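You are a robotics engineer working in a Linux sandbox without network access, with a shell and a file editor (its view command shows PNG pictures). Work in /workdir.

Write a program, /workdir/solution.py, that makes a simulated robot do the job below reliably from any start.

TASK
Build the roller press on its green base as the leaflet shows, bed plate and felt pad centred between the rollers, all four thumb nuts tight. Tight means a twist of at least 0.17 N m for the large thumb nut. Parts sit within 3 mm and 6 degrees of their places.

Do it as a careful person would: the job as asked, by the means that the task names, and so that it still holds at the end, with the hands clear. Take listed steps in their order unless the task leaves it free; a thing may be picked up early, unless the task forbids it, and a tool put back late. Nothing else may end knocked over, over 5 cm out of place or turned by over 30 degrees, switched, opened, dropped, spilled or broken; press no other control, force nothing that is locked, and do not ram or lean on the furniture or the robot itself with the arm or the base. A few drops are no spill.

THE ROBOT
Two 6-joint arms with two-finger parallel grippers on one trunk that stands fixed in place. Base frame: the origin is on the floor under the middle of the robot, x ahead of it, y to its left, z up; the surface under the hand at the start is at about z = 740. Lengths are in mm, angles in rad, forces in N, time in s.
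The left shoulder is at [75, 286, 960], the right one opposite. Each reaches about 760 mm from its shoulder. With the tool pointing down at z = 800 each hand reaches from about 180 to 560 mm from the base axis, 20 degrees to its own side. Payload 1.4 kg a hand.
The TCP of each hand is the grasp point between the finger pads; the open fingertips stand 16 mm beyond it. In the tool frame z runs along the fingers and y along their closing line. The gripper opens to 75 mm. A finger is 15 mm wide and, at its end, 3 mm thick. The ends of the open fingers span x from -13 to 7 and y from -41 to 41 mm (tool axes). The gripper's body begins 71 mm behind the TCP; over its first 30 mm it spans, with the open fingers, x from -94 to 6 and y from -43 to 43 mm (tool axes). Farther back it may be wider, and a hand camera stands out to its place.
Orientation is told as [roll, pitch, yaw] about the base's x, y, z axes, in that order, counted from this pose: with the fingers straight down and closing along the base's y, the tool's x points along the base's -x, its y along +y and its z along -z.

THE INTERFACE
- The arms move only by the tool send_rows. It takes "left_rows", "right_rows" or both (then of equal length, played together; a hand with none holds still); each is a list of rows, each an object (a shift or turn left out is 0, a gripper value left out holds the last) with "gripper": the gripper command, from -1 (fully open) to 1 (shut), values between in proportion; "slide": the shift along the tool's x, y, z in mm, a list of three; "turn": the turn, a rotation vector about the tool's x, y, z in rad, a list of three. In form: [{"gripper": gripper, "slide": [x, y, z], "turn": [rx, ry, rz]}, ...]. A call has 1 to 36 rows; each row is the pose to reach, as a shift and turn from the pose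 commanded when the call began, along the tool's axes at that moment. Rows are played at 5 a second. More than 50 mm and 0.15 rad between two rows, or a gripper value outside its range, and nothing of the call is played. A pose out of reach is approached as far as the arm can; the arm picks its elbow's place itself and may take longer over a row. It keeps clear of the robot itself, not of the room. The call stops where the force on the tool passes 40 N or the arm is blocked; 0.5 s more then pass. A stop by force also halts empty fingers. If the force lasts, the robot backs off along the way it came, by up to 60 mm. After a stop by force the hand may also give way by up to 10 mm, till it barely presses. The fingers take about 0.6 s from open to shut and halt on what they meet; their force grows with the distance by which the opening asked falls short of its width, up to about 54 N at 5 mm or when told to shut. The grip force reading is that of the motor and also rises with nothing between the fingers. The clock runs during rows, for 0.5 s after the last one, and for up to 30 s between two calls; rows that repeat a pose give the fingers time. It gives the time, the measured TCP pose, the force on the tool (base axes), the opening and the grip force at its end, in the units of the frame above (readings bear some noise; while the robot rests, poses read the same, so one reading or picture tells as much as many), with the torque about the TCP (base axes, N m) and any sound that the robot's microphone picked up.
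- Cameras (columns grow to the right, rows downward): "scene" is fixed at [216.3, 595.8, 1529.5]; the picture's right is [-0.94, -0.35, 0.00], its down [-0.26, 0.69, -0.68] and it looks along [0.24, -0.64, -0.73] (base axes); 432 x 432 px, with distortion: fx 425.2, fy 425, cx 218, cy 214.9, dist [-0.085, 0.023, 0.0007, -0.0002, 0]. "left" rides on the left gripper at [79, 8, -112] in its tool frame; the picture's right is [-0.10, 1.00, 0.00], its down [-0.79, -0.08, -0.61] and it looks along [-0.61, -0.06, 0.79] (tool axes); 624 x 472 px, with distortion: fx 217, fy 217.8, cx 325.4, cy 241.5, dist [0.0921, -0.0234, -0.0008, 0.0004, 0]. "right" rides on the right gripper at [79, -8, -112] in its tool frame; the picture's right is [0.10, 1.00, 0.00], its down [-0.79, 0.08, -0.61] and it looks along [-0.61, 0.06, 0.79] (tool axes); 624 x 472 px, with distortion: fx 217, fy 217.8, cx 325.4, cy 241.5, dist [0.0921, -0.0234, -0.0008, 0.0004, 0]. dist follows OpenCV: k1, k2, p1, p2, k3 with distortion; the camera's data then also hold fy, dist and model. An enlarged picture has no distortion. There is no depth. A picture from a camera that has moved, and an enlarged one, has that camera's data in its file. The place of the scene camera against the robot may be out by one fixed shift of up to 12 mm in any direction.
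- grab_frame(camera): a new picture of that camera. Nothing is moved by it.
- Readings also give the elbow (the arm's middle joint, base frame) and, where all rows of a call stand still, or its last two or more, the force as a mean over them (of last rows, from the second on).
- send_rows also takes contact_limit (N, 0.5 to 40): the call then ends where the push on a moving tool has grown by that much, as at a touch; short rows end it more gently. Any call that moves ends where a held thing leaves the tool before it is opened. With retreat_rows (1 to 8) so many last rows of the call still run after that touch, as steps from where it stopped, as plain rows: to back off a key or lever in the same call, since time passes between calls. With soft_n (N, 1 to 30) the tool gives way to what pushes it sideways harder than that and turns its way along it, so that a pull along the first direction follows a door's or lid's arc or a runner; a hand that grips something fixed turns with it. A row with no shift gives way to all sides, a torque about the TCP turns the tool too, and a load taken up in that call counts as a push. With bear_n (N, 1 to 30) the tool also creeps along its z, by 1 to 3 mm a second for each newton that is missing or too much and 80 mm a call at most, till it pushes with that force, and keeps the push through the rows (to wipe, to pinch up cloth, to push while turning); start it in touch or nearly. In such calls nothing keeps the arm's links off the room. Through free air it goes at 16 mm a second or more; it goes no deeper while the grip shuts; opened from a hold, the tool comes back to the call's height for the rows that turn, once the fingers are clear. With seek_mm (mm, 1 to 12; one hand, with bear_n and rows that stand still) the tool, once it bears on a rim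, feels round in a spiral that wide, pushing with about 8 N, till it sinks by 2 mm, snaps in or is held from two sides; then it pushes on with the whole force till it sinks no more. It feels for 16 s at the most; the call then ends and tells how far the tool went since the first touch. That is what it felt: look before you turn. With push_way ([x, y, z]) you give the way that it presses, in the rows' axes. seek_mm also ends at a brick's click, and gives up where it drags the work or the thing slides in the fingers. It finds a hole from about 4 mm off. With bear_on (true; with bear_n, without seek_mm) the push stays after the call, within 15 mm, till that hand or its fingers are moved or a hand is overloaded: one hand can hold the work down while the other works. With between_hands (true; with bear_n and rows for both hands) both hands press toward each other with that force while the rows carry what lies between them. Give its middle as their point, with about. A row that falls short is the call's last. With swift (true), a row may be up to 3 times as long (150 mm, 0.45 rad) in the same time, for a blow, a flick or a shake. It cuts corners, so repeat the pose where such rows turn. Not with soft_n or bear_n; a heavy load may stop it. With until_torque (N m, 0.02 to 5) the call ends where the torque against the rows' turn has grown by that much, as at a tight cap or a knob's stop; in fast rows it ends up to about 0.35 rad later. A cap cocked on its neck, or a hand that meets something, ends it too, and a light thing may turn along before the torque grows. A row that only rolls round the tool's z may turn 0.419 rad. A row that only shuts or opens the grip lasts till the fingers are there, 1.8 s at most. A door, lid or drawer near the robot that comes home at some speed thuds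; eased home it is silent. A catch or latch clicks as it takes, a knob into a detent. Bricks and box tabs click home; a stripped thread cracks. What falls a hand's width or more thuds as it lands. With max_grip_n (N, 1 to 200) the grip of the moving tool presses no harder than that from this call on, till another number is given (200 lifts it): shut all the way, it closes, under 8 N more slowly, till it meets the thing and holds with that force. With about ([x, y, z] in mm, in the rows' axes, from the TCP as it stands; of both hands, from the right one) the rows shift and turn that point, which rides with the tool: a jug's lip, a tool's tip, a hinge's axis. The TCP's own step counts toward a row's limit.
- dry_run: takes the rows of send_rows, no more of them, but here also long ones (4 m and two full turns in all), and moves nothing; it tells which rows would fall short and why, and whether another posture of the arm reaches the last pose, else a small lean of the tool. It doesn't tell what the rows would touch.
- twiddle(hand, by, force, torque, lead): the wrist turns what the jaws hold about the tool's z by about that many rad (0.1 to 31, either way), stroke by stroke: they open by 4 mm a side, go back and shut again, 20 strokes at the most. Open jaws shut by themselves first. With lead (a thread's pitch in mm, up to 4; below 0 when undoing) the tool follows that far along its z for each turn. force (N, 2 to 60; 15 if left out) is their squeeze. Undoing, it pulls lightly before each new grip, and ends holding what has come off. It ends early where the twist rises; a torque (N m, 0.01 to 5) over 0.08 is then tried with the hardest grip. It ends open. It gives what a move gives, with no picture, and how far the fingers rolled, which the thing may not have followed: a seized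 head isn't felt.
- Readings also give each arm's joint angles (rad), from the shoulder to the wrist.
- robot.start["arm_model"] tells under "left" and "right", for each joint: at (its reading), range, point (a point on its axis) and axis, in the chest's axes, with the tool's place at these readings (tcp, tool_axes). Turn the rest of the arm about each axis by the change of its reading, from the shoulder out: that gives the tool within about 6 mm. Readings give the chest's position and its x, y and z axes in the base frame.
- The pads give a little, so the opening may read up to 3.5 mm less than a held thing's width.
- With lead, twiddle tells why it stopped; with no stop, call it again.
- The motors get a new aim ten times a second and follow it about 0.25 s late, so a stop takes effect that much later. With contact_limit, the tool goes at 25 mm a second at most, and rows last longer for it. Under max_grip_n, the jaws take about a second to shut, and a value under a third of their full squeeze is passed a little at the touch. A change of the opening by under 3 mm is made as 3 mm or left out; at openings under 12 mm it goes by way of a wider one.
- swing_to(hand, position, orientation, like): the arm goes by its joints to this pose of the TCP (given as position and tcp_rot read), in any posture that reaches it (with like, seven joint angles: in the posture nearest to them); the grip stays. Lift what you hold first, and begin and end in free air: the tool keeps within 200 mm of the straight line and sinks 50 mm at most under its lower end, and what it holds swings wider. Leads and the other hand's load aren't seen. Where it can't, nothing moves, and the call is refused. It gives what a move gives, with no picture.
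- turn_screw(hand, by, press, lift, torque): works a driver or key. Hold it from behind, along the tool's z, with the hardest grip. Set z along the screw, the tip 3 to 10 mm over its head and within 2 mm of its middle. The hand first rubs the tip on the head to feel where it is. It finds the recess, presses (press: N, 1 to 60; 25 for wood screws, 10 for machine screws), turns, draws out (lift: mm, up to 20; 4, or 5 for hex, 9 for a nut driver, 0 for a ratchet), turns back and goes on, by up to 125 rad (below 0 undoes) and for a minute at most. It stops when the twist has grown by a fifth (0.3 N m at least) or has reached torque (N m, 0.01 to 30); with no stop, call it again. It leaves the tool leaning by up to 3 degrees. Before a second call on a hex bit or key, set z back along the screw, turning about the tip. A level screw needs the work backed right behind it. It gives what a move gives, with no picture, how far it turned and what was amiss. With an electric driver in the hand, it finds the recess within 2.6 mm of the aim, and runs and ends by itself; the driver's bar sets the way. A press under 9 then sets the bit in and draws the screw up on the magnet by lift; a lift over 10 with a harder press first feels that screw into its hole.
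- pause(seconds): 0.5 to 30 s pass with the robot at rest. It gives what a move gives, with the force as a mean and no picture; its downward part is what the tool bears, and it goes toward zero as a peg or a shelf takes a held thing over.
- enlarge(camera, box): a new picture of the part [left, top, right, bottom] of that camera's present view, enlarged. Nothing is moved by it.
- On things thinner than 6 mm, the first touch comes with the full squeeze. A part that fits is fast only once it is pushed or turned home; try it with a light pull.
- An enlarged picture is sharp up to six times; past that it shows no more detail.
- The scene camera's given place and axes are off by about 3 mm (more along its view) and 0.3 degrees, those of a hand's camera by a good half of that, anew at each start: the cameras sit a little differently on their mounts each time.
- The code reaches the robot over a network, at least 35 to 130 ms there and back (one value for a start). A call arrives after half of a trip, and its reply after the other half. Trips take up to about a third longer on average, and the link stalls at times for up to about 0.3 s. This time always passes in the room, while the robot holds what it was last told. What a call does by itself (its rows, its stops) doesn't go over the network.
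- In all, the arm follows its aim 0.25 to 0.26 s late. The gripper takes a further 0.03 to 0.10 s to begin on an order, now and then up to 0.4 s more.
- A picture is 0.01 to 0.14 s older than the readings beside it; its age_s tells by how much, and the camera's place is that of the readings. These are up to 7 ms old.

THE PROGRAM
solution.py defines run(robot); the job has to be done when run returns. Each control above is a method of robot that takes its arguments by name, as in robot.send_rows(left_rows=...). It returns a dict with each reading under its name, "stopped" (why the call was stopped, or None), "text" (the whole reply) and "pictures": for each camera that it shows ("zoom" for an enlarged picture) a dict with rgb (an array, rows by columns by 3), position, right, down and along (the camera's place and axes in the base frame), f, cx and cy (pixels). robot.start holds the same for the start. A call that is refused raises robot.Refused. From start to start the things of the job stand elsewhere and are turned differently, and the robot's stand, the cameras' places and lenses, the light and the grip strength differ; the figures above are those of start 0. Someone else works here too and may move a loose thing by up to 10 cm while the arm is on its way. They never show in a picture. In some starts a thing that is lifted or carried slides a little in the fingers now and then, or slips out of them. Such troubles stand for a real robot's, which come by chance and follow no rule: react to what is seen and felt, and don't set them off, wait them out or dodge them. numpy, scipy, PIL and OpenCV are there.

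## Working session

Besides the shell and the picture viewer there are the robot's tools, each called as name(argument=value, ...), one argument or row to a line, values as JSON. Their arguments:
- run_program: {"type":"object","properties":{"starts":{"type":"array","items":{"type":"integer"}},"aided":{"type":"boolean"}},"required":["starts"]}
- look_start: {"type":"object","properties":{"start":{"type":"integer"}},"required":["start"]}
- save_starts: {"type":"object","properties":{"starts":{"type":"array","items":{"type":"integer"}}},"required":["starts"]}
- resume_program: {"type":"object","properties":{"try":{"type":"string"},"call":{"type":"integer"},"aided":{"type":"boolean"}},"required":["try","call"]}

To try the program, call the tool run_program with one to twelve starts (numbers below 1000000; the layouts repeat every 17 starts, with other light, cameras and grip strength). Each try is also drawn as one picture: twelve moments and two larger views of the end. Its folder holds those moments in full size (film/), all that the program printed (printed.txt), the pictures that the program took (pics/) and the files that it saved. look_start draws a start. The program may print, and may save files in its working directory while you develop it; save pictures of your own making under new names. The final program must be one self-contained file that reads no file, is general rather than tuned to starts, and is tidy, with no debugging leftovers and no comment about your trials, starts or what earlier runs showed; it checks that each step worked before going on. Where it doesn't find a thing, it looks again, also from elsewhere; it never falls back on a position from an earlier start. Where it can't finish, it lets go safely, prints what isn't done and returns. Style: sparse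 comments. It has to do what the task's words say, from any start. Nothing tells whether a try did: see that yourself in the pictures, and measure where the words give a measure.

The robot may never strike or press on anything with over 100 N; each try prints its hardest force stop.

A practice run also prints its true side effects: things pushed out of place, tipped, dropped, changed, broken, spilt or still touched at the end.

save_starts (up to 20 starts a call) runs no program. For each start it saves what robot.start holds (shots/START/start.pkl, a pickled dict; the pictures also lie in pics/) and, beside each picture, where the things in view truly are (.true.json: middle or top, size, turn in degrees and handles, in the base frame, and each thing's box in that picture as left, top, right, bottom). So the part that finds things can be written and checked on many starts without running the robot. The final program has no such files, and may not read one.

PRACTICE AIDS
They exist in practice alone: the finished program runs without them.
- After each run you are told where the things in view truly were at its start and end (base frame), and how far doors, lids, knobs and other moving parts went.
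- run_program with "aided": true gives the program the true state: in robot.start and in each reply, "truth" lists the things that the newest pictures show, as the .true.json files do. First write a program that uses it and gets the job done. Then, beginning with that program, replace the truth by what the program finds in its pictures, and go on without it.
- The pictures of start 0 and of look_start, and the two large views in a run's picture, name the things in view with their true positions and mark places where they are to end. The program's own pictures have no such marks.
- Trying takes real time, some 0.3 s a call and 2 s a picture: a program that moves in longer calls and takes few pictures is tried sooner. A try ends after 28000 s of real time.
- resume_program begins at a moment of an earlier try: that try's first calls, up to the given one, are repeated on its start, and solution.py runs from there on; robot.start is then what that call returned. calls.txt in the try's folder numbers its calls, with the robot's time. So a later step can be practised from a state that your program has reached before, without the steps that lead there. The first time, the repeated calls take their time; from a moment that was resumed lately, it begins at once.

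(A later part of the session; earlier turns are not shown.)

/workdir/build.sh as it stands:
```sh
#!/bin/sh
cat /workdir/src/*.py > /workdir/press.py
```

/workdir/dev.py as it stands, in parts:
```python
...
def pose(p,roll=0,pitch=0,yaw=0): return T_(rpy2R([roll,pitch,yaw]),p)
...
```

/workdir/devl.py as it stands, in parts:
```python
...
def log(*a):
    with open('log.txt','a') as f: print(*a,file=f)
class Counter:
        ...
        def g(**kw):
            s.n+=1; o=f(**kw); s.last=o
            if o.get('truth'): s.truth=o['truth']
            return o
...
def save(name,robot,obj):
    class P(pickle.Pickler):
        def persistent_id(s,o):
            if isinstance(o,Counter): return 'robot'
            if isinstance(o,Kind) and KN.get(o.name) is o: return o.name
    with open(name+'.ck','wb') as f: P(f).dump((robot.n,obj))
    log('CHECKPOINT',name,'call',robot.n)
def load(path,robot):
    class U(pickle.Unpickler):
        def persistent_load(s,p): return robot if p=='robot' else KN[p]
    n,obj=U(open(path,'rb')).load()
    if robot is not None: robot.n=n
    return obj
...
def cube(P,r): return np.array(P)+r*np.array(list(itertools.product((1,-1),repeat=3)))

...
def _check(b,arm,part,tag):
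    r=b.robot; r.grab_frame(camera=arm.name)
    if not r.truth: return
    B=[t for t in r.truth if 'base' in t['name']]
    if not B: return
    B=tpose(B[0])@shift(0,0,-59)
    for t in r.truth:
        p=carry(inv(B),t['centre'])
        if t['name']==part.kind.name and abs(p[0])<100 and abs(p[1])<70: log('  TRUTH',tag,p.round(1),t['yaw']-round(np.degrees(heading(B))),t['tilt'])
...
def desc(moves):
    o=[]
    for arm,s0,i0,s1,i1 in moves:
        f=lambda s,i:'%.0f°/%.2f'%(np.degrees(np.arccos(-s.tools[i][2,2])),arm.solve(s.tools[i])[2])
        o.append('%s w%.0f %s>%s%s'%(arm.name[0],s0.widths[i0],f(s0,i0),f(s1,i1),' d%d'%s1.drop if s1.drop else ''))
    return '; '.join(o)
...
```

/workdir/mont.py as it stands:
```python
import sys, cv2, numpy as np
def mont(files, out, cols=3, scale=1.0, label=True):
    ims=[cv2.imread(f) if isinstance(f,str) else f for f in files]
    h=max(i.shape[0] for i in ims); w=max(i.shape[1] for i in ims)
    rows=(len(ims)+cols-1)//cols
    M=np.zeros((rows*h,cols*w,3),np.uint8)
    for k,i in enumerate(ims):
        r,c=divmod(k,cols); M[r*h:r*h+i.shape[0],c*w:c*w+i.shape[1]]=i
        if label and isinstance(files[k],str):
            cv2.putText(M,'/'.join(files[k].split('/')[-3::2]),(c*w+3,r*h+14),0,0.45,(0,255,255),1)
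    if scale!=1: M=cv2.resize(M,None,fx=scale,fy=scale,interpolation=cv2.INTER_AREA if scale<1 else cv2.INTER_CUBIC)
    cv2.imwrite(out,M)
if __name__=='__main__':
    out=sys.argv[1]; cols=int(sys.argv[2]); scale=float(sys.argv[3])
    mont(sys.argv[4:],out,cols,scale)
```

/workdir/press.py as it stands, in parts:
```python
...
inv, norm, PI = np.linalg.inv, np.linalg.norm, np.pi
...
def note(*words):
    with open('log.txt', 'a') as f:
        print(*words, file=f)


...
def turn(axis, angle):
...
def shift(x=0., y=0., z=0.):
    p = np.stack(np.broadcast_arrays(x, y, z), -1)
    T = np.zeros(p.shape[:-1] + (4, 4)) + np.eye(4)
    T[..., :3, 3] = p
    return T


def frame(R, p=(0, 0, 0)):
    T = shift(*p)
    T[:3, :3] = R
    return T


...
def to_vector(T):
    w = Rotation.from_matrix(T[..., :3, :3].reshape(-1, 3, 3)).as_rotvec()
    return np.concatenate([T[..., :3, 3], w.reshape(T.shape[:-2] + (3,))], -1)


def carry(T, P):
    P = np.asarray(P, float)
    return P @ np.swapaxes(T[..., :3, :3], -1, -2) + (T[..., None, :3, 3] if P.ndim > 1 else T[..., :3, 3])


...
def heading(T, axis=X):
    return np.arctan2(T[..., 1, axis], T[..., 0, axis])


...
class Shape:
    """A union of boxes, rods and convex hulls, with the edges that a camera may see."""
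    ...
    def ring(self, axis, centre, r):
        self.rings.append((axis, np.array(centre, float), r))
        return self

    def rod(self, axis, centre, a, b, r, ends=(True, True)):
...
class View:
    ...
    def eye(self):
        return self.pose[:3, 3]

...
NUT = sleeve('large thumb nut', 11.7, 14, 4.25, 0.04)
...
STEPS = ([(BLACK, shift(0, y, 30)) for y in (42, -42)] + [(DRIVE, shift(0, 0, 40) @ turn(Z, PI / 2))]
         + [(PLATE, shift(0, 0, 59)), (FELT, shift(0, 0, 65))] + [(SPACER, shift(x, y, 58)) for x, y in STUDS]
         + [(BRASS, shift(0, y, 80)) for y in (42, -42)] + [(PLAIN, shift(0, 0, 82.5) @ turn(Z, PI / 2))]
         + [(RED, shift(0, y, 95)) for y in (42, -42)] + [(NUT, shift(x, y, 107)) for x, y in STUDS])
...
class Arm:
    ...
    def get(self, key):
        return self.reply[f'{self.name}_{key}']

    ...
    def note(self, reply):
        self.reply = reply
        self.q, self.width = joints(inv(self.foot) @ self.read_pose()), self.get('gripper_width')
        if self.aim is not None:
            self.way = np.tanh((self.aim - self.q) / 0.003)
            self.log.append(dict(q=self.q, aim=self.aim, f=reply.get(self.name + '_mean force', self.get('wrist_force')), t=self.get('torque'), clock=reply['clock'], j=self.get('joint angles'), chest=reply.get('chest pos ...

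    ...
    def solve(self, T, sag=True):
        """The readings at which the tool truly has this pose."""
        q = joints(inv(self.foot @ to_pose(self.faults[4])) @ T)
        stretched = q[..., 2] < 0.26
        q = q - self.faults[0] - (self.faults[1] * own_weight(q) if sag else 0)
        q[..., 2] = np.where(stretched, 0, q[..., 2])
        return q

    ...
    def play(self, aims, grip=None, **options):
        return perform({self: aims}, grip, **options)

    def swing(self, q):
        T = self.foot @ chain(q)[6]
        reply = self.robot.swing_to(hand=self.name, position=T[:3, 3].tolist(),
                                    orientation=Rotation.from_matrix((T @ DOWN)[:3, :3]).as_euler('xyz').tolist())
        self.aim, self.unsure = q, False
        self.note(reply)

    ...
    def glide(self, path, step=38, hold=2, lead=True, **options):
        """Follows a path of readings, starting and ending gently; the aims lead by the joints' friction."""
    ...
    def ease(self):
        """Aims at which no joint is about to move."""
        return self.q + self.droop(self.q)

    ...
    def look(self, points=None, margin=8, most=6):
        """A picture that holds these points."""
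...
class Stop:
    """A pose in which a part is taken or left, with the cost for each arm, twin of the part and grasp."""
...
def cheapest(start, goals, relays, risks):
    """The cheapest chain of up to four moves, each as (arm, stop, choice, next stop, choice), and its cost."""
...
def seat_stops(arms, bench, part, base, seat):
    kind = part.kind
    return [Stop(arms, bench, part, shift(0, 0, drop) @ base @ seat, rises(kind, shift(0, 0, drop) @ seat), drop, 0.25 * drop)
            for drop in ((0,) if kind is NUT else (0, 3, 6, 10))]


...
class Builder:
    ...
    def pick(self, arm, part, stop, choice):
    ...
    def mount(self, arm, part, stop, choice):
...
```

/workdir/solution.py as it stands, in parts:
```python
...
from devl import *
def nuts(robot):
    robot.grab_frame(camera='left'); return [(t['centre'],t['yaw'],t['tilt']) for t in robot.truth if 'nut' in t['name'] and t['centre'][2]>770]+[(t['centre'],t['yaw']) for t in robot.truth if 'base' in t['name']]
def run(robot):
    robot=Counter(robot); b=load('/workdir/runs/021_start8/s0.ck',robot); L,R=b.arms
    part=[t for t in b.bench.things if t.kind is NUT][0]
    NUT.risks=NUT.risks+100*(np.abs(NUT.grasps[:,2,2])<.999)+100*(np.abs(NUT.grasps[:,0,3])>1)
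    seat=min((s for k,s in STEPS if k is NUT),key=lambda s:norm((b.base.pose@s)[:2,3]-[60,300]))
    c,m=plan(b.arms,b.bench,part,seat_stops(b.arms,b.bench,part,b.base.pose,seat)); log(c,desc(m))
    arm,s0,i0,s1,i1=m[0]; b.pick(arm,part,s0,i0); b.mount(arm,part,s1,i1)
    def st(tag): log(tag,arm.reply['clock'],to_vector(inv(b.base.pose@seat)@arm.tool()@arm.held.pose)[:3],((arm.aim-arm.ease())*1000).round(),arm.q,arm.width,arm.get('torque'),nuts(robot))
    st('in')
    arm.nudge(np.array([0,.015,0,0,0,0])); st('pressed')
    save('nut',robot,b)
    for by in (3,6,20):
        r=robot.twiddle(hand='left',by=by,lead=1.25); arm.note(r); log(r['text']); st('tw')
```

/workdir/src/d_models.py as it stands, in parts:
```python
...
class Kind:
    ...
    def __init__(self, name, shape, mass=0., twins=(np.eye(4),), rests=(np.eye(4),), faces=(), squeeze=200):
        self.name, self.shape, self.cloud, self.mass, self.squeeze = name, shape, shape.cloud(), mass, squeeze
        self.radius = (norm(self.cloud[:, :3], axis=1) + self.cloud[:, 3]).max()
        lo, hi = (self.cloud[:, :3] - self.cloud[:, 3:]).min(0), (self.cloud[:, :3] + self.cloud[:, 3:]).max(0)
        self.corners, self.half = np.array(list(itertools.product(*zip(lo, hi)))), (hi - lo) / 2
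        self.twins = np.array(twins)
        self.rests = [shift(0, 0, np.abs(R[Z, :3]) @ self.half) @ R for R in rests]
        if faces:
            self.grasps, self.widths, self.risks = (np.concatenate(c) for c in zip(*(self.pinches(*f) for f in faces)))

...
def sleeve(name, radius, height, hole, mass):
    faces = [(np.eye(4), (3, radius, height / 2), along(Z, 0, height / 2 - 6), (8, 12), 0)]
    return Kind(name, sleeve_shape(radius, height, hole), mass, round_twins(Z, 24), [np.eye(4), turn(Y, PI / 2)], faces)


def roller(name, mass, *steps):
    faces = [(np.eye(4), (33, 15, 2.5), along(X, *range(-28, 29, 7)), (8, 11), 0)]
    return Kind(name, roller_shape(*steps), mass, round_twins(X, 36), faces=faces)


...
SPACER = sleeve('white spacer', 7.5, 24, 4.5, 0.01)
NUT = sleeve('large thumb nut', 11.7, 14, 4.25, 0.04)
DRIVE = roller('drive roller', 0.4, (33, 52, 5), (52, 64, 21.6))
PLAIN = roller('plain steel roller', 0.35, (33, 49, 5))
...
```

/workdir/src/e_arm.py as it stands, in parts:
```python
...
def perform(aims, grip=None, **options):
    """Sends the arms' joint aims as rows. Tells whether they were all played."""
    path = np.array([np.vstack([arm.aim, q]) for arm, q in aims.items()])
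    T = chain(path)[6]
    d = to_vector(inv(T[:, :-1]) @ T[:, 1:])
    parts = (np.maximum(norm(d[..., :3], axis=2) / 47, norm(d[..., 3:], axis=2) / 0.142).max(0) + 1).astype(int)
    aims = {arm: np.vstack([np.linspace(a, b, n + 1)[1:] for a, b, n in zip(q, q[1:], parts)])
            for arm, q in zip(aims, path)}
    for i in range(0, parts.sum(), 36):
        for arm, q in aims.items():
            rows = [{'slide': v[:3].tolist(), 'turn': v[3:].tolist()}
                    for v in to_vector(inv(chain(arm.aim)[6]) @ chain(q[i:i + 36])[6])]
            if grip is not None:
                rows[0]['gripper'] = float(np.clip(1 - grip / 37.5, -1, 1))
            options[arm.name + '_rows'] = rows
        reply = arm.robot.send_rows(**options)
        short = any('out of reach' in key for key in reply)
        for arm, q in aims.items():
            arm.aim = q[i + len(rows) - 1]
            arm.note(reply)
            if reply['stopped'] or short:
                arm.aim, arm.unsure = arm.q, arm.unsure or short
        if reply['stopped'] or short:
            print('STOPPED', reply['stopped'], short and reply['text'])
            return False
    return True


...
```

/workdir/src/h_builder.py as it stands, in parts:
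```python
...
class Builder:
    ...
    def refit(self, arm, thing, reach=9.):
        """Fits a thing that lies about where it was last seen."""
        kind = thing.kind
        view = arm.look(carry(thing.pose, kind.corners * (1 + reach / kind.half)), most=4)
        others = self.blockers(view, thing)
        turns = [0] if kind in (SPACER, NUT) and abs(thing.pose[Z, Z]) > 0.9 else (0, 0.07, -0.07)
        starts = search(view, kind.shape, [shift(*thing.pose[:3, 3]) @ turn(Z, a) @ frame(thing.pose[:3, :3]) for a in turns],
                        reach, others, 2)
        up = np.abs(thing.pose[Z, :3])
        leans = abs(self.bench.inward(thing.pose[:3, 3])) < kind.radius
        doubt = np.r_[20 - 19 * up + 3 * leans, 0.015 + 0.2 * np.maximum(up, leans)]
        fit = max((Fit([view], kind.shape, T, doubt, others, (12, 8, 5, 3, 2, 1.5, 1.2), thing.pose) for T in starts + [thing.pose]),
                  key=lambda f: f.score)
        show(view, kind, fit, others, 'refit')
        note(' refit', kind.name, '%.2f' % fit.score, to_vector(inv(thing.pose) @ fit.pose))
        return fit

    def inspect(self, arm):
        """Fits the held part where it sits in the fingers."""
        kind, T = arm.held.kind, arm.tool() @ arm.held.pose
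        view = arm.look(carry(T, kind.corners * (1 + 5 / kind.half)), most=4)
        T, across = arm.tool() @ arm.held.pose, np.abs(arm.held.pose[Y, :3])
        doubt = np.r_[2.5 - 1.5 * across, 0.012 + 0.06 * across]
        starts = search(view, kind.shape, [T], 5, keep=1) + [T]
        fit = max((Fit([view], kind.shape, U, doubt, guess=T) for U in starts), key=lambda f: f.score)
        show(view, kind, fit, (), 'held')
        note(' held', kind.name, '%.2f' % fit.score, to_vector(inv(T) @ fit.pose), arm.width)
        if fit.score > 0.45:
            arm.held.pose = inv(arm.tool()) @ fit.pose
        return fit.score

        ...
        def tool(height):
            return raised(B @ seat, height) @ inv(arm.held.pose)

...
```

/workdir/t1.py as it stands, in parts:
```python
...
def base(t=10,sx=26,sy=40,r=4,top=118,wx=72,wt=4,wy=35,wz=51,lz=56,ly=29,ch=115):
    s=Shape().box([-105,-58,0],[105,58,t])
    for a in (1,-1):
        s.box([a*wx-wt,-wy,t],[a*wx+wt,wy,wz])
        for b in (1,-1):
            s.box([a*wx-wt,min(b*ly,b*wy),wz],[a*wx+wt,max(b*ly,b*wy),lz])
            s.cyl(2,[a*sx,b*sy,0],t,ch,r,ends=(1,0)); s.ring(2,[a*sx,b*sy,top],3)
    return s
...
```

View /workdir/tmp/m.png

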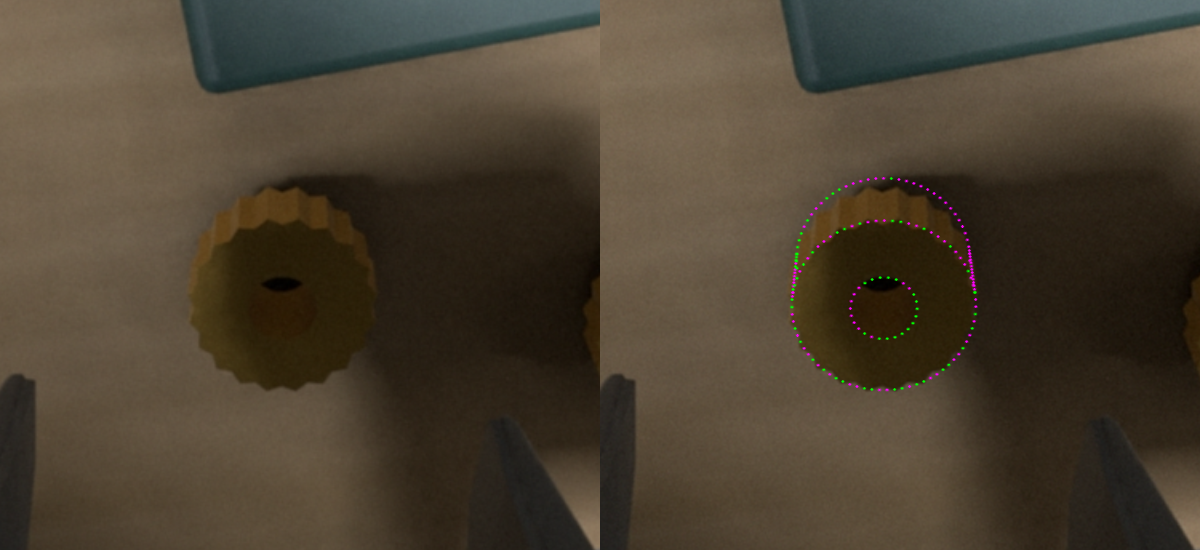

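```bash
cd /workdir; python3 - <<'E'
s=open('src/h_builder.py').read()
s=s.replace("view = arm.look(carry(thing.pose, kind.corners * (1 + reach / kind.half)), most=4)","view = arm.look(carry(thing.pose, kind.corners * (1 + reach / kind.half)), most=kind.zoom)")
s=s.replace("view = arm.look(carry(T, kind.corners * (1 + 5 / kind.half)), most=4)","view = arm.look(carry(T, kind.corners * (1 + 5 / kind.half)), most=kind.zoom)")
open('src/h_builder.py','w').write(s)
s=open('src/d_models.py').read()
s=s.replace("self.twins = np.array(twins)","self.twins, self.zoom = np.array(twins), 4")
s=s.replace("DRIVE = roller(","NUT.zoom = 1.6\nDRIVE = roller(")
s=s.replace("NUT = sleeve('large thumb nut', 11.7, 14, 4.25, 0.04)","NUT = sleeve('large thumb nut', 11.6, 14, 4.25, 0.04)\nNUT.shape = Shape().rod(Z, [0, 0, 0], -4, 7, 11.6).ring(Z, [0, 0, 7], 4.25)")
open('src/d_models.py','w').write(s)
s=open('solution.py').read()
s=s.replace("hand='left'","hand=arm.name").replace("def nuts(robot):","def nuts(robot,arm):").replace("camera='left'","camera=arm.name").replace("nuts(robot))","nuts(robot,arm))")
s=s.replace("    st('in')","    st('in'); v=arm.look(cube((arm.tool()@arm.held.pose)[:3,3],20)); cv2.imwrite('in.jpg',v.rgb[...,::-1])")
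s=s.replace("st('tw')","st('tw'); v=arm.look(cube((arm.tool()@arm.held.pose)[:3,3],20)); cv2.imwrite('tw%d.jpg'%by,v.rgb[...,::-1])")
s=s.replace("    part=[t","    R.swing(R.ease())\n    part=[t")
open('solution.py','w').write(s)
E
./build.sh
```

```text
(no output)
```

resume_program(
  try="021_start8",
  call=73,
  aided=true,
)

```text
start 8: the program ran to its end; ended at 212 s after 35 calls; force stops 0; side effects: none; picture: runs/028_start8/film.png
truly, at the start (base frame, mm): green press base middle [455.0, 40.0, 808.0], turned -90.0 degrees; black saddle middle [230.0, 185.0, 761.0], turned 47.0 degrees; brass saddle middle [269.0, 322.0, 759.0], turned 58.0 degrees; red bar middle [295.0, -140.0, 754.0], turned -90.0 degrees; black saddle middle [434.0, 428.0, 765.0], turned 69.0 degrees; brass saddle middle [347.0, 330.0, 759.0], turned -90.0 degrees; red bar middle [585.0, -124.0, 745.0], turned 90.0 degrees; drive roller middle [470.0, 226.0, 773.0], turned -90.0 degrees; press bed plate middle [520.0, -225.0, 761.0], turned -90.0 degrees; hard felt pad middle [428.0, -200.0, 759.0], turned -90.0 degrees; plain steel roller middle [470.0, 319.0, 773.0], turned -90.0 degrees; white spacer middle [431.0, -328.0, 761.0], turned -172.0 degrees; white spacer middle [397.0, -341.0, 761.0], turned -10.0 degrees; white spacer middle [376.0, -258.0, 761.0], turned -87.0 degrees; white spacer middle [345.0, -239.0, 761.0], turned -45.0 degrees; large thumb nut middle [305.0, 127.0, 756.0], turned -90.0 degrees
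truly, at the end (base frame, mm): green press base middle [391.0, 29.0, 808.0], turned -89.0 degrees; brass saddle middle [268.0, 322.0, 759.0], turned 58.0 degrees; red bar middle [294.0, -140.0, 754.0], turned -90.0 degrees; black saddle middle [434.0, 428.0, 765.0], turned 68.0 degrees; brass saddle middle [346.0, 330.0, 759.0], turned -90.0 degrees; red bar middle [585.0, -124.0, 745.0], turned 90.0 degrees; drive roller middle [469.0, 226.0, 773.0], turned -90.0 degrees; press bed plate middle [519.0, -225.0, 761.0], turned -90.0 degrees; hard felt pad middle [427.0, -200.0, 759.0], turned -90.0 degrees; plain steel roller middle [469.0, 319.0, 773.0], turned -90.0 degrees; white spacer middle [430.0, -328.0, 761.0], turned -172.0 degrees; white spacer middle [396.0, -341.0, 761.0], turned -10.0 degrees; white spacer middle [375.0, -258.0, 761.0], turned -87.0 degrees; white spacer middle [344.0, -239.0, 761.0], turned -45.0 degrees; large thumb nut middle [300.0, 36.0, 761.0], turned -89.0 degrees; large thumb nut middle [289.0, 77.0, 756.0], turned -116.0 degrees
```

```bash
cd /workdir; ./lg | grep -v "^right\|^chest\|elbow\|^left_[pjwtg]\|^truth" | cut -c1-400
```

```text
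0.734322366072784 r w23 0°/1.16>0°/1.20
 went [-5. 15. 19. -4. 12. -8.] [0. 5. -4. -8. 2. -2.]
 refit large thumb nut 0.82 [0.992 -0.646 -0.068 -0. 0.001 0.072]
 align [1.2 -0.1 0.1 -7. 3.7 0.7] 0.8 [1. 29. -5. 6. 0. -12.]
 align [-0.4 -2.8 -2.4 -8.4 3.8 0.7] 2.5 [-3. 21. -8. -10. 0. -2.]
 step [0. 0. 10.7 -3.9 4.5 0.]
 align [-0.3 0.4 1.4 0.5 5.7 0.2] 1.2 [-1. -1. 11. -6. 11. 0.]
 gripped 22.6 49.9 [-0.082 0.632 1.44 0.001 0.009 -0.001]
 lifted [2. -28. -16. 13. 1. -9.] [0.1, -0.19, -2.54]
 held large thumb nut 0.99 [1.512 0.075 -1.839 -0. -0.007 -0.] 22.3
 went [-8. 17. -4. 3. 9. 10.] [3. 3. -11. 9. 5. -0.]
 held large thumb nut 0.86 [-0.14 0.047 0.447 0. -0.014 -0.] 22.3
 base 0.70 [-0.565 -0.06 0.754 0.002 0. -0.]
 align [1.2 -2.7 -2.8 2.5 13.2 -6.1] 7.7 [-7. 4. 13. -7. -9. -0.]
 step [0. 5.1 0. 0. 14.8 -12.7]
 align [-0.4 -0.3 -1.6 15.4 23.3 -16.1] 2.6 [-2. 22. 3. -1. 10. -12.]
 step [0. 3.9 0. 0. 0. -4.9]
 align [0.4 0.2 -0. 21.6 22.6 -24.4] 2.4 [-2. 23. 1. -2. -2. -10.]
 step [0. 0. 0. 0. 0. 10.3]
 align [-1. 1.4 0.2 22.4 21.3 -16.1] 4.9 [1. 1. 1. -1. -0. 14.]
 step [0. 0. 0. 0. -9.9 6.1]
 align [0.8 -1.1 -0.2 11. 11.1 -8.6] 3.4 [0. 0. -1. 1. -7. 12.]
 step [0. 0. 0. 0. 6.5 -4.4]
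 align [0.2 -0.8 0.2 16. 15.5 -7.6] 2.5 [-0. -1. 2. -1. 11. -15.]
 step [0. 0. 0. 0. 3.1 -10.1]
 align [-0.9 1.5 0.3 19.8 18.4 -16.6] 4.7 [1. 1. -1. -0. 9. -13.]
 TRUTH aligned [-26.8 -43.5 131.] 147.0 1
 entered -1.0799232137444505 [0.287 -1.061 17.32 -0.007 -0.027 0.022]
in 177.2 [0.426 -0.808 18.013] [-1. 28. -2. 2. 1. 1.] [0.776 0.766 1.134 1.238 -0.05 1.576] 22.3 [-0.01, -0.03, -0.01] [([347.0, 54.0, 875.0], 58.0, 1), ([391.0, 29.0, 808.0], -89.0)]
pressed 178.4 [-0.263 -1.925 15.827] [-2. 37. 3. -1. -0. -0.] [0.778 0.771 1.134 1.238 -0.049 1.576] 22.3 [-0.06, -0.01, 0.01] [([347.0, 54.0, 874.0], 58.0, 1), ([391.0, 29.0, 808.0], -89.0)]
CHECKPOINT nut call 99
clock: 195.4
left_mean force: [3.16, 1.13, 2.04]
fingers rolled: 0.0
strokes: 0
stopped: the grip shut on nothing
tw 195.4 [2.127 0.097 10.236] [-3. 83. -94. 20. -3. -433.] [0.78 0.726 1.232 1.217 -0.046 2.009] 7.1 [-0.01, -0.08, -0.03] [([391.0, 29.0, 808.0], -89.0)]
clock: 209.3
left_mean force: [2.81, 0.9, 2.0]
fingers rolled: 0.0
strokes: 0
stopped: the grip shut on nothing
tw 209.3 [0.216 4.589 16.783] [0. 54. -19. -20. -5. -332.] [0.776 0.755 1.156 1.257 -0.044 1.908] 0.0 [0.01, 0.04, 0.02] [([391.0, 29.0, 808.0], -89.0)]
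clock: 211.6
left_mean force: [3.08, 1.16, 1.84]
fingers rolled: 0.0
strokes: 0
stopped: the jaws are shut, and hold nothing
tw 211.6 [0.216 4.589 16.783] [0. 54. -19. -20. -5. -332.] [0.776 0.755 1.156 1.257 -0.044 1.908] 0.0 [0.0, 0.04, 0.02] [([391.0, 29.0, 808.0], -89.0)]
```

```bash
cd /workdir; cat > solution.py <<'E'
import sys; sys.path.insert(0,'/workdir')
from devl import *
def nuts(robot,arm):
    robot.grab_frame(camera=arm.name); return [(t['centre'],t['yaw'],t['tilt']) for t in robot.truth if 'nut' in t['name'] and t['centre'][2]>770]+[(t['centre'],t['yaw']) for t in robot.truth if 'base' in t['name']]
def run(robot):
    robot=Counter(robot); b=load('/workdir/runs/021_start8/s0.ck',robot); L,R=b.arms
    R.swing(R.ease())
    part=[t for t in b.bench.things if t.kind is NUT][0]
    NUT.risks=NUT.risks+100*(np.abs(NUT.grasps[:,2,2])<.999)+100*(np.abs(NUT.grasps[:,0,3])>1)
    seat=min((s for k,s in STEPS if k is NUT),key=lambda s:norm((b.base.pose@s)[:2,3]-[60,300]))
    goals=seat_stops([L],b.bench,part,b.base.pose,seat); g=goals[0]
    g.costs[0]+=5*np.abs(L.solve(g.tools)[:,5]+1.7)
    c,m=cheapest(Stop([L],b.bench,part,part.pose),goals,[],NUT.risks); log(c,desc(m))
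    arm,s0,i0,s1,i1=m[0]; b.pick(arm,part,s0,i0); b.mount(arm,part,s1,i1); held=arm.held.pose
    def st(tag):
        log(tag,arm.reply['clock'],to_vector(inv(b.base.pose@seat)@arm.tool()@held)[:3].round(1),((arm.aim-arm.ease())*1000).round(),'%.2f'%arm.q[5],arm.width,arm.get('torque'),nuts(robot,arm))
    def pic(n): v=arm.look(cube((arm.tool()@held)[:3,3],20)); cv2.imwrite(n+'.jpg',v.rgb[...,::-1])
    st('in'); pic('a')
    S=b.base.pose@seat; N=arm.tool()@held; z=N[2,3]-1; N=shift(*S[:2,3],z)@turn(Z,heading(N))@(np.eye(4) if N[2,2]>0 else turn(X,PI))
    arm.load=-.25
    for k in range(4):
        a=np.linspace(k*.9,k*.9+.9,5)[1:]; arm.glide(arm.solve(shift(*N[:3,3])@turn(Z,-a)@frame(N[:3,:3])@inv(held))); st('turn')
    pic('b'); arm.load=0; arm.play([arm.ease()]*3,32); st('open'); pic('c')
    save('nut',robot,b)
    for by in (3,6,20):
        r=robot.twiddle(hand=arm.name,by=by,lead=1.25); arm.note(r); log(r['text']); st('tw')
    pic('d')
E
./build.sh
```

```text
(no output)
```

resume_program(
  try="021_start8",
  call=73,
  aided=true,
)

```text
start 8: the program ran to its end; ended at 262 s after 39 calls; force stops 0; side effects: rp nut0 is still touched; picture: runs/029_start8/film.png
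truly, at the start (base frame, mm): green press base middle [455.0, 40.0, 808.0], turned -90.0 degrees; black saddle middle [230.0, 185.0, 761.0], turned 47.0 degrees; brass saddle middle [269.0, 322.0, 759.0], turned 58.0 degrees; red bar middle [295.0, -140.0, 754.0], turned -90.0 degrees; black saddle middle [434.0, 428.0, 765.0], turned 69.0 degrees; brass saddle middle [347.0, 330.0, 759.0], turned -90.0 degrees; red bar middle [585.0, -124.0, 745.0], turned 90.0 degrees; drive roller middle [470.0, 226.0, 773.0], turned -90.0 degrees; press bed plate middle [520.0, -225.0, 761.0], turned -90.0 degrees; hard felt pad middle [428.0, -200.0, 759.0], turned -90.0 degrees; plain steel roller middle [470.0, 319.0, 773.0], turned -90.0 degrees; white spacer middle [431.0, -328.0, 761.0], turned -172.0 degrees; white spacer middle [397.0, -341.0, 761.0], turned -10.0 degrees; white spacer middle [376.0, -258.0, 761.0], turned -87.0 degrees; white spacer middle [345.0, -239.0, 761.0], turned -45.0 degrees; large thumb nut middle [305.0, 127.0, 756.0], turned -90.0 degrees
truly, at the end (base frame, mm): green press base middle [389.0, 28.0, 808.0], turned -87.0 degrees; black saddle middle [229.0, 185.0, 761.0], turned 47.0 degrees; brass saddle middle [268.0, 322.0, 759.0], turned 58.0 degrees; red bar middle [294.0, -140.0, 754.0], turned -90.0 degrees; black saddle middle [434.0, 428.0, 765.0], turned 68.0 degrees; brass saddle middle [346.0, 330.0, 759.0], turned -90.0 degrees; red bar middle [585.0, -124.0, 745.0], turned 90.0 degrees; drive roller middle [469.0, 226.0, 773.0], turned -90.0 degrees; press bed plate middle [519.0, -225.0, 761.0], turned -90.0 degrees; hard felt pad middle [427.0, -200.0, 759.0], turned -90.0 degrees; plain steel roller middle [469.0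, 319.0, 773.0], turned -90.0 degrees; white spacer middle [430.0, -328.0, 761.0], turned -172.0 degrees; white spacer middle [396.0, -341.0, 761.0], turned -10.0 degrees; white spacer middle [375.0, -258.0, 761.0], turned -87.0 degrees; white spacer middle [344.0, -239.0, 761.0], turned -45.0 degrees; large thumb nut middle [345.0, 51.0, 863.0], turned 139.0 degrees
```

```bash
cd /workdir; ./lg | grep -v "^right\|^chest\|elbow\|^left_[pjwtg]\|^truth\| step" | cut -c1-400; d=$(ls -d runs/* | tail -1); python3 mont.py tmp/m.png 4 0.55 $d/[abcd].jpg
```

```text
1.319852875798091 l w23 0°/1.93>0°/1.62
 went [-5. 16. 15. -14. 15. 9.] [0. 4. -0. 2. -2. 1.]
 refit large thumb nut 0.89 [-1.374 -0.707 -0.095 0. 0.001 0.001]
 align [-0.5 -1.8 -0. -0.2 3. -5.6] 1.3 [-6. 24. 8. -8. 13. -8.]
 align [0.7 -2.4 1. -4. -3.2 -4.] 1.5 [-5. 19. 10. -12. 1. 9.]
 align [1. -0.8 0.8 2.6 -8.4 -1.] 1.0 [-2. -2. -14. -3. 13. 9.]
 gripped 22.3 49.8 [1.741 -5.491 0.853 0.021 0.005 0.013]
 lifted [-6. -19. -17. 8. 11. -1.] [0.37, 0.43, -2.5]
 held large thumb nut 0.77 [-0.483 -0.163 -0.866 0.001 0.017 0.] 22.3
 went [-11. 20. -14. 7. 14. -15.] [6. -0. -1. 5. -0. 5.]
 held large thumb nut 0.82 [0.53 -0.143 -0.555 0. -0.008 -0.] 22.3
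 base 0.83 [-0.042 -0.122 0.061 0.002 0.004 -0.001]
 align [-2.6 -2.5 0.4 -5.3 3.8 -5.7] 9.0 [-6. 19. 14. -10. 2. -8.]
 align [0. -0.8 -0.4 10.1 -9.6 9.8] 2.1 [-3. -0. 1. -2. 11. 8.]
 align [1.9 1.9 -0.5 14. -10.4 8.6] 6.8 [2. 2. -3. 3. 10. -11.]
 align [-0.2 0.4 -0.3 6.1 -4. -8.] 1.2 [0. 0. 0. 0. -13. -8.]
 TRUTH aligned [-25.7 -41.6 130.] 76.0 1
 entered -1.6864013877199397 [1.621 -0.304 16.714 0.01 0.004 0.01]
in 161.9 [-0.8 0.7 16.8] [-1. 25. 0. 3. -0. -2.] -1.63 22.3 [0.04, 0.02, 0.01] [([349.0, 55.0, 874.0], -13.0, 2), ([391.0, 29.0, 808.0], -89.0)]
turn 164.9 [-0.8 0.2 8.2] [-4. 8. -23. 25. 11. 12.] -0.76 22.3 [-0.02, 0.0, 0.03] [([349.0, 55.0, 866.0], -65.0, 1), ([391.0, 29.0, 808.0], -89.0)]
turn 167.8 [-0.1 -0.4 6.3] [-3. 3. -22. 26. 10. 17.] 0.05 22.3 [0.16, -0.18, 0.02] [([349.0, 54.0, 863.0], -116.0, 0), ([391.0, 29.0, 808.0], -89.0)]
turn 170.8 [0.4 0.5 6.2] [-3. -42. 14. 2. 11. 23.] 0.87 22.3 [0.03, -0.44, 0.03] [([349.0, 54.0, 863.0], -167.0, 0), ([391.0, 29.0, 808.0], -89.0)]
turn 173.7 [0.9 -0.7 6.2] [-1. -38. 5. 9. -13. 20.] 1.75 22.3 [-0.3, -0.17, 0.08] [([349.0, 54.0, 863.0], 141.0, 0), ([391.0, 29.0, 808.0], -89.0)]
open 175.1 [-0.2 0.8 5.8] [-3. -4. 6. -4. -2. -2.] 1.76 32.2 [0.03, -0.01, -0.01] [([349.0, 54.0, 863.0], 141.0, 0), ([391.0, 29.0, 808.0], -89.0)]
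CHECKPOINT nut call 105
clock: 208.7
fingers rolled: 0.052
strokes: 3
stopped: the arm has no room for the strokes
tw 208.7 [1. -4.2 -9.5] [-1. 18. -90. 59. -0. -297.] 2.05 22.6 [-0.04, 0.0, 0.07] [([349.0, 54.0, 863.0], 140.0, 0), ([391.0, 29.0, 808.0], -89.0)]
clock: 235.4
fingers rolled: 0.052
strokes: 3
stopped: the arm has no room for the strokes
tw 235.4 [2.7 -7.6 -22.4] [3. -2. -115. 97. -1. -299.] 2.05 20.8 [-0.01, 0.0, 0.02] [([349.0, 54.0, 863.0], 139.0, 0), ([391.0, 29.0, 808.0], -89.0)]
clock: 261.9
fingers rolled: 0.052
strokes: 3
stopped: the arm has no room for the strokes
tw 261.9 [4.3 -8. -30.1] [11. -53. -67. 86. -3. -114.] 1.87 19.8 [-0.01, 0.12, 0.07] [([345.0, 51.0, 863.0], 139.0, 0), ([389.0, 28.0, 808.0], -87.0)]
```

View /workdir/tmp/m.png

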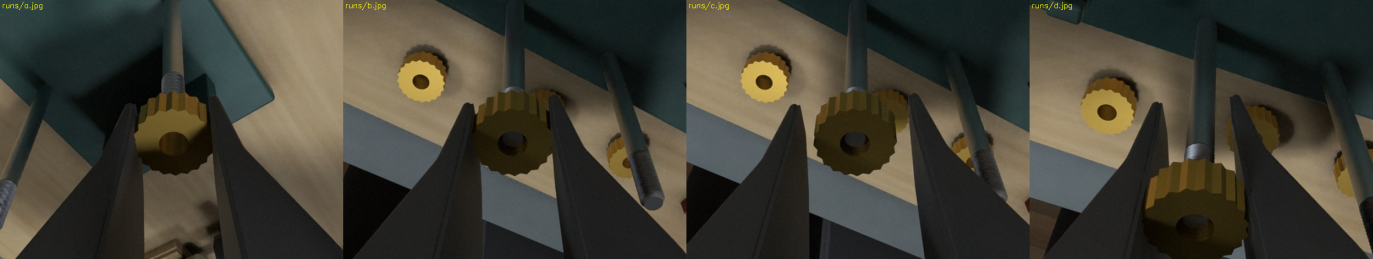

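```bash
cd /workdir; python3 - <<'E'
s=open('src/e_arm.py').read()
s=s.replace("    parts = (np.maximum(norm(d[..., :3], axis=2) / 47, norm(d[..., 3:], axis=2) / 0.142).max(0) + 1).astype(int)","    size = np.maximum(norm(d[..., :3], axis=2) / 47, norm(d[..., 3:], axis=2) / 0.142).max(0)\n    parts = (size / (3 if options.get('swift') else 1) + 1).astype(int)")
open('src/e_arm.py','w').write(s)
s=open('solution.py').read()
i=s.index("    for k in range(4):")
s=s[:i]+'''    def path(a,b,z): return arm.solve(shift(*N[:2,3],z)@turn(Z,-np.linspace(a,b,15)[1:])@frame(N[:3,:3])@inv(held))
    arm.glide(path(0,1.2,z-4)); st('turn'); z=(arm.tool()@held)[2,3]
    arm.glide(path(1.2,3.4,z)); st('turn')
    for k in range(14):
        z=(arm.tool()@held)[2,3] if k<1 else z-.68
        arm.load=0; arm.play([arm.ease()]*2,45)
        arm.glide(path(3.4,0,z+1),step=110,swift=True,hold=1); st(' back')
        arm.play([arm.ease()],0,max_grip_n=15)
        ok=arm.glide(path(0,3.4,z),step=80,swift=True,hold=1,until_torque=.25); st('turn')
        if not ok: log(arm.reply['text']); break
    pic('b')
'''
open('solution.py','w').write(s)
E
./build.sh
```

```text
(no output)
```

resume_program(
  try="021_start8",
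  call=73,
  aided=true,
)

```text
start 8: the program ran to its end; ended at 304 s after 111 calls; force stops 0; side effects: rp nut0 is still touched; picture: runs/030_start8/film.png
truly, at the start (base frame, mm): green press base middle [455.0, 40.0, 808.0], turned -90.0 degrees; black saddle middle [230.0, 185.0, 761.0], turned 47.0 degrees; brass saddle middle [269.0, 322.0, 759.0], turned 58.0 degrees; red bar middle [295.0, -140.0, 754.0], turned -90.0 degrees; black saddle middle [434.0, 428.0, 765.0], turned 69.0 degrees; brass saddle middle [347.0, 330.0, 759.0], turned -90.0 degrees; red bar middle [585.0, -124.0, 745.0], turned 90.0 degrees; drive roller middle [470.0, 226.0, 773.0], turned -90.0 degrees; press bed plate middle [520.0, -225.0, 761.0], turned -90.0 degrees; hard felt pad middle [428.0, -200.0, 759.0], turned -90.0 degrees; plain steel roller middle [470.0, 319.0, 773.0], turned -90.0 degrees; white spacer middle [431.0, -328.0, 761.0], turned -172.0 degrees; white spacer middle [397.0, -341.0, 761.0], turned -10.0 degrees; white spacer middle [376.0, -258.0, 761.0], turned -87.0 degrees; white spacer middle [345.0, -239.0, 761.0], turned -45.0 degrees; large thumb nut middle [305.0, 127.0, 756.0], turned -90.0 degrees
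truly, at the end (base frame, mm): green press base middle [391.0, 30.0, 808.0], turned -89.0 degrees; black saddle middle [229.0, 185.0, 761.0], turned 47.0 degrees; brass saddle middle [268.0, 322.0, 759.0], turned 58.0 degrees; red bar middle [294.0, -140.0, 754.0], turned -90.0 degrees; black saddle middle [434.0, 428.0, 765.0], turned 68.0 degrees; brass saddle middle [346.0, 330.0, 759.0], turned -90.0 degrees; red bar middle [585.0, -124.0, 745.0], turned 90.0 degrees; drive roller middle [469.0, 226.0, 773.0], turned -90.0 degrees; press bed plate middle [519.0, -225.0, 761.0], turned -90.0 degrees; hard felt pad middle [427.0, -200.0, 759.0], turned -90.0 degrees; plain steel roller middle [469.0, 319.0, 773.0], turned -90.0 degrees; white spacer middle [430.0, -328.0, 761.0], turned -172.0 degrees; white spacer middle [396.0, -341.0, 761.0], turned -10.0 degrees; white spacer middle [375.0, -258.0, 761.0], turned -87.0 degrees; white spacer middle [344.0, -239.0, 761.0], turned -45.0 degrees; large thumb nut middle [349.0, 55.0, 856.0], turned -13.0 degrees
```

```bash
cd /workdir; ./lg | grep -v "^right\|^chest\|elbow\|^left_[pjwtg]\|^truth\| step\| align" | cut -c1-400
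```

```text
1.319852875798091 l w23 0°/1.93>0°/1.62
 went [-5. 16. 15. -14. 15. 9.] [0. 4. -0. 2. -2. 1.]
 refit large thumb nut 0.89 [-1.374 -0.707 -0.095 0. 0.001 0.001]
 gripped 22.3 49.5 [0.934 -3.056 1.139 0.005 0.003 0.017]
 lifted [-4. -20. -18. 12. 11. 5.] [-0.15, 0.57, -2.85]
 held large thumb nut 0.83 [-0.054 -0.164 -0.701 0.001 0.008 0.] 22.3
 went [-8. 17. -12. 8. 11. -13.] [3. 3. -3. 4. 3. 3.]
 held large thumb nut 0.90 [0.428 -0.116 -0.525 0.001 0.001 0.] 22.3
 base 0.82 [-0.101 -0.326 0.196 0.002 0.002 -0.004]
 entered -2.243536054974385 [0.88 0.903 16.156 0.014 0.017 -0.043]
in 163.9 [-1.2 -0.8 16.3] [-0. 24. 1. 0. -2. -2.] -1.57 22.3 [0.0, 0.06, 0.01] [([348.0, 55.0, 873.0], -16.0, 1), ([391.0, 30.0, 808.0], -89.0)]
turn 167.3 [-0.9 0.3 5.6] [-4. 3. -10. 11. 12. 13.] -0.44 22.3 [0.12, -0.15, 0.05] [([349.0, 55.0, 863.0], -85.0, 0), ([391.0, 30.0, 808.0], -89.0)]
turn 172.2 [-0.3 -0.3 5.3] [-5. -19. 13. -10. 4. 21.] 1.61 22.3 [-0.19, -0.29, 0.01] [([349.0, 55.0, 863.0], 150.0, 0), ([391.0, 30.0, 808.0], -89.0)]
 back 176.4 [0.8 0.1 4.] [3. -29. 18. -10. -11. -19.] -1.57 45.3 [-0.02, 0.09, -0.04] [([349.0, 55.0, 863.0], 150.0, 0), ([391.0, 30.0, 808.0], -89.0)]
turn 181.0 [-1. 0.7 4.] [-6. -22. 12. -7. 7. 24.] 1.60 22.9 [-0.09, -0.16, 0.08] [([349.0, 55.0, 862.0], -31.0, 0), ([391.0, 30.0, 808.0], -89.0)]
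 back 185.2 [-0.5 0. 3.8] [2. -27. 17. -12. -11. -24.] -1.56 45.0 [0.02, 0.07, -0.05] [([349.0, 55.0, 862.0], -31.0, 0), ([391.0, 30.0, 808.0], -89.0)]
turn 190.2 [-0.5 0.5 3.3] [-6. -24. 16. -11. 4. 22.] 1.60 23.2 [-0.08, -0.17, 0.04] [([349.0, 55.0, 861.0], 137.0, 0), ([391.0, 30.0, 808.0], -89.0)]
 back 194.3 [0.7 -0.6 2.6] [3. -26. 13. -7. -13. -23.] -1.56 45.3 [-0.02, 0.07, -0.04] [([349.0, 55.0, 861.0], 137.0, 0), ([391.0, 30.0, 808.0], -89.0)]
turn 198.9 [-1. 1.1 2.8] [-6. -23. 14. -7. 8. 24.] 1.60 23.2 [-0.09, -0.16, 0.02] [([349.0, 55.0, 861.0], -48.0, 0), ([391.0, 30.0, 808.0], -89.0)]
 back 203.0 [-1.5 0.6 2.4] [-0. -25. 13. -9. -13. -24.] -1.56 45.3 [0.01, 0.02, -0.04] [([349.0, 55.0, 861.0], -48.0, 0), ([391.0, 30.0, 808.0], -89.0)]
turn 208.0 [-0.1 -0.1 1.3] [-3. -21. 8. -1. 10. 26.] 1.60 22.9 [-0.13, -0.2, 0.07] [([349.0, 55.0, 860.0], 120.0, 0), ([391.0, 30.0, 808.0], -89.0)]
 back 212.2 [-0.5 -0.3 1.4] [3. -25. 12. -7. -9. -26.] -1.56 45.0 [0.04, 0.08, -0.05] [([349.0, 55.0, 860.0], 119.0, 0), ([391.0, 30.0, 808.0], -89.0)]
turn 217.2 [-0.2 0.3 0.8] [-6. -24. 15. -8. 3. 24.] 1.60 23.2 [-0.07, -0.16, 0.07] [([349.0, 55.0, 859.0], -73.0, 0), ([391.0, 30.0, 808.0], -89.0)]
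 back 221.4 [2.1 -0.9 0.5] [7. -23. 8. 0. -12. -16.] -1.57 45.3 [-0.02, 0.07, -0.06] [([349.0, 55.0, 859.0], -73.0, 0), ([391.0, 30.0, 808.0], -89.0)]
turn 226.5 [-1.8 1.4 -0.4] [-7. -27. 16. -10. 11. 22.] 1.60 22.9 [-0.11, -0.16, 0.07] [([349.0, 55.0, 859.0], 92.0, 0), ([391.0, 30.0, 808.0], -89.0)]
 back 230.6 [1.4 -0.8 0.2] [5. -23. 11. -3. -11. -23.] -1.56 45.0 [-0.02, 0.03, -0.05] [([349.0, 55.0, 859.0], 92.0, 0), ([391.0, 30.0, 808.0], -89.0)]
turn 235.6 [-1.4 1. 0.] [-6. -22. 13. -9. 11. 20.] 1.61 23.2 [0.01, -0.09, 0.07] [([349.0, 55.0, 858.0], -100.0, 0), ([391.0, 30.0, 808.0], -89.0)]
 back 239.7 [0.6 -1.1 -0.] [5. -24. 14. -11. -9. -19.] -1.57 45.3 [-0.01, 0.11, -0.01] [([349.0, 55.0, 858.0], -100.0, 0), ([391.0, 30.0, 808.0], -89.0)]
turn 244.8 [-1.1 0.8 -0.8] [-6. -19. 8. -3. 9. 19.] 1.61 23.2 [-0.03, -0.09, 0.02] [([349.0, 55.0, 857.0], 66.0, 0), ([391.0, 30.0, 808.0], -89.0)]
 back 248.9 [1.4 -0.8 -1.9] [6. -29. 18. -10. -9. -21.] -1.56 45.3 [-0.04, 0.05, -0.07] [([349.0, 55.0, 857.0], 66.0, 0), ([391.0, 30.0, 808.0], -89.0)]
turn 253.5 [-1.3 1.4 -1.4] [-6. -22. 12. -6. 11. 21.] 1.60 23.2 [-0.05, -0.12, 0.08] [([349.0, 55.0, 857.0], -112.0, 0), ([391.0, 30.0, 808.0], -89.0)]
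 back 257.6 [0.1 0. -2.5] [2. -28. 15. -8. -11. -23.] -1.56 45.3 [-0.01, 0.1, -0.02] [([349.0, 55.0, 857.0], -112.0, 0), ([391.0, 30.0, 808.0], -89.0)]
turn 262.2 [-0.6 0.4 -2.6] [-6. -24. 15. -9. 4. 23.] 1.60 23.2 [-0.06, -0.11, 0.07] [([349.0, 55.0, 856.0], 63.0, 0), ([391.0, 30.0, 808.0], -89.0)]
 back 266.4 [0.7 -1.5 -3.3] [5. -23. 7. -2. -10. -22.] -1.56 45.3 [-0.02, 0.04, -0.02] [([349.0, 55.0, 856.0], 63.0, 0), ([391.0, 30.0, 808.0], -89.0)]
turn 271.8 [-0.5 0.5 -3.5] [-8. -21. 9. -3. 1. 20.] 1.61 23.2 [0.03, -0.05, 0.1] [([349.0, 55.0, 856.0], -8.0, 0), ([391.0, 30.0, 808.0], -89.0)]
 back 275.9 [1.1 -1.1 -3.9] [5. -26. 12. -6. -11. -21.] -1.57 45.3 [-0.03, 0.02, -0.02] [([349.0, 55.0, 856.0], -8.0, 0), ([391.0, 30.0, 808.0], -89.0)]
turn 282.0 [-1.3 1.2 -3.6] [-7. -23. 13. -7. 8. 25.] 1.60 23.2 [-0.04, -0.02, 0.13] [([349.0, 55.0, 856.0], -13.0, 0), ([391.0, 30.0, 808.0], -89.0)]
 back 286.1 [0.5 -0.1 -4.5] [4. -26. 13. -5. -7. -21.] -1.56 45.3 [-0.02, 0.07, -0.03] [([349.0, 55.0, 856.0], -13.0, 0), ([391.0, 30.0, 808.0], -89.0)]
turn 293.6 [-0.4 0.1 -4.2] [-6. -24. 16. -9. 2. 35.] 1.59 23.2 [-0.01, -0.09, 0.14] [([349.0, 55.0, 856.0], -13.0, 0), ([391.0, 30.0, 808.0], -89.0)]
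 back 297.7 [1.2 -0.8 -5.] [6. -28. 16. -9. -9. -18.] -1.57 45.3 [-0.01, 0.09, -0.03] [([349.0, 55.0, 856.0], -13.0, 0), ([391.0, 30.0, 808.0], -89.0)]
turn 304.1 [-1.5 1.1 -4.7] [-7. -26. 19. -14. 9. 21.] 1.60 23.6 [0.04, 0.0, 0.12] [([349.0, 55.0, 856.0], -13.0, 0), ([391.0, 30.0, 808.0], -89.0)]
```

```bash
cd /workdir; python3 - <<'E'
s=open('solution.py').read()
i=s.index("    for k in range(14):")
s=s[:i]+'''    stops=0
    for k in range(15):
        z=(arm.tool()@held)[2,3]+1.5 if k<1 else max(z-.68,S[2,3])
        arm.load=0; arm.play([arm.ease()],42)
        arm.glide(path(3.4,0,z+1),step=125,swift=True,hold=0)
        arm.play([arm.aim],0)
        ok=arm.glide(path(0,3.4,z),step=110,swift=True,hold=1,**(dict(until_torque=.18) if stops<2 else {})); st('turn')
        if not ok or stops>1: log(arm.reply['stopped'],arm.reply.get('sound'),[k for k in arm.reply if 'left' not in k and 'right' not in k]); stops+=1
        if stops>3: break
    pic('b')
'''
open('solution.py','w').write(s)
E
./build.sh
```

```text
(no output)
```

resume_program(
  try="021_start8",
  call=73,
  aided=true,
)

```text
start 8: the program ran to its end; ended at 293 s after 95 calls; force stops 0; side effects: rp nut0 is still touched; picture: runs/031_start8/film.png
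truly, at the start (base frame, mm): green press base middle [455.0, 40.0, 808.0], turned -90.0 degrees; black saddle middle [230.0, 185.0, 761.0], turned 47.0 degrees; brass saddle middle [269.0, 322.0, 759.0], turned 58.0 degrees; red bar middle [295.0, -140.0, 754.0], turned -90.0 degrees; black saddle middle [434.0, 428.0, 765.0], turned 69.0 degrees; brass saddle middle [347.0, 330.0, 759.0], turned -90.0 degrees; red bar middle [585.0, -124.0, 745.0], turned 90.0 degrees; drive roller middle [470.0, 226.0, 773.0], turned -90.0 degrees; press bed plate middle [520.0, -225.0, 761.0], turned -90.0 degrees; hard felt pad middle [428.0, -200.0, 759.0], turned -90.0 degrees; plain steel roller middle [470.0, 319.0, 773.0], turned -90.0 degrees; white spacer middle [431.0, -328.0, 761.0], turned -172.0 degrees; white spacer middle [397.0, -341.0, 761.0], turned -10.0 degrees; white spacer middle [376.0, -258.0, 761.0], turned -87.0 degrees; white spacer middle [345.0, -239.0, 761.0], turned -45.0 degrees; large thumb nut middle [305.0, 127.0, 756.0], turned -90.0 degrees
truly, at the end (base frame, mm): green press base middle [391.0, 30.0, 808.0], turned -89.0 degrees; black saddle middle [229.0, 185.0, 761.0], turned 47.0 degrees; brass saddle middle [269.0, 322.0, 759.0], turned 58.0 degrees; red bar middle [294.0, -140.0, 754.0], turned -90.0 degrees; black saddle middle [434.0, 428.0, 765.0], turned 68.0 degrees; brass saddle middle [347.0, 330.0, 759.0], turned -90.0 degrees; red bar middle [585.0, -124.0, 745.0], turned 90.0 degrees; drive roller middle [469.0, 226.0, 773.0], turned -90.0 degrees; press bed plate middle [519.0, -225.0, 761.0], turned -90.0 degrees; hard felt pad middle [427.0, -200.0, 759.0], turned -90.0 degrees; plain steel roller middle [470.0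, 319.0, 773.0], turned -90.0 degrees; white spacer middle [430.0, -328.0, 761.0], turned -172.0 degrees; white spacer middle [396.0, -341.0, 761.0], turned -10.0 degrees; white spacer middle [375.0, -258.0, 761.0], turned -87.0 degrees; white spacer middle [344.0, -239.0, 761.0], turned -45.0 degrees; large thumb nut middle [349.0, 56.0, 856.0], turned -21.0 degrees
STOPPED stopped in row 4 (left hand): the torque grew by the amount asked; the commanded pose is now the measured one False
STOPPED stopped in row 3 (left hand): the torque grew by the amount asked; the commanded pose is now the measured one False
```

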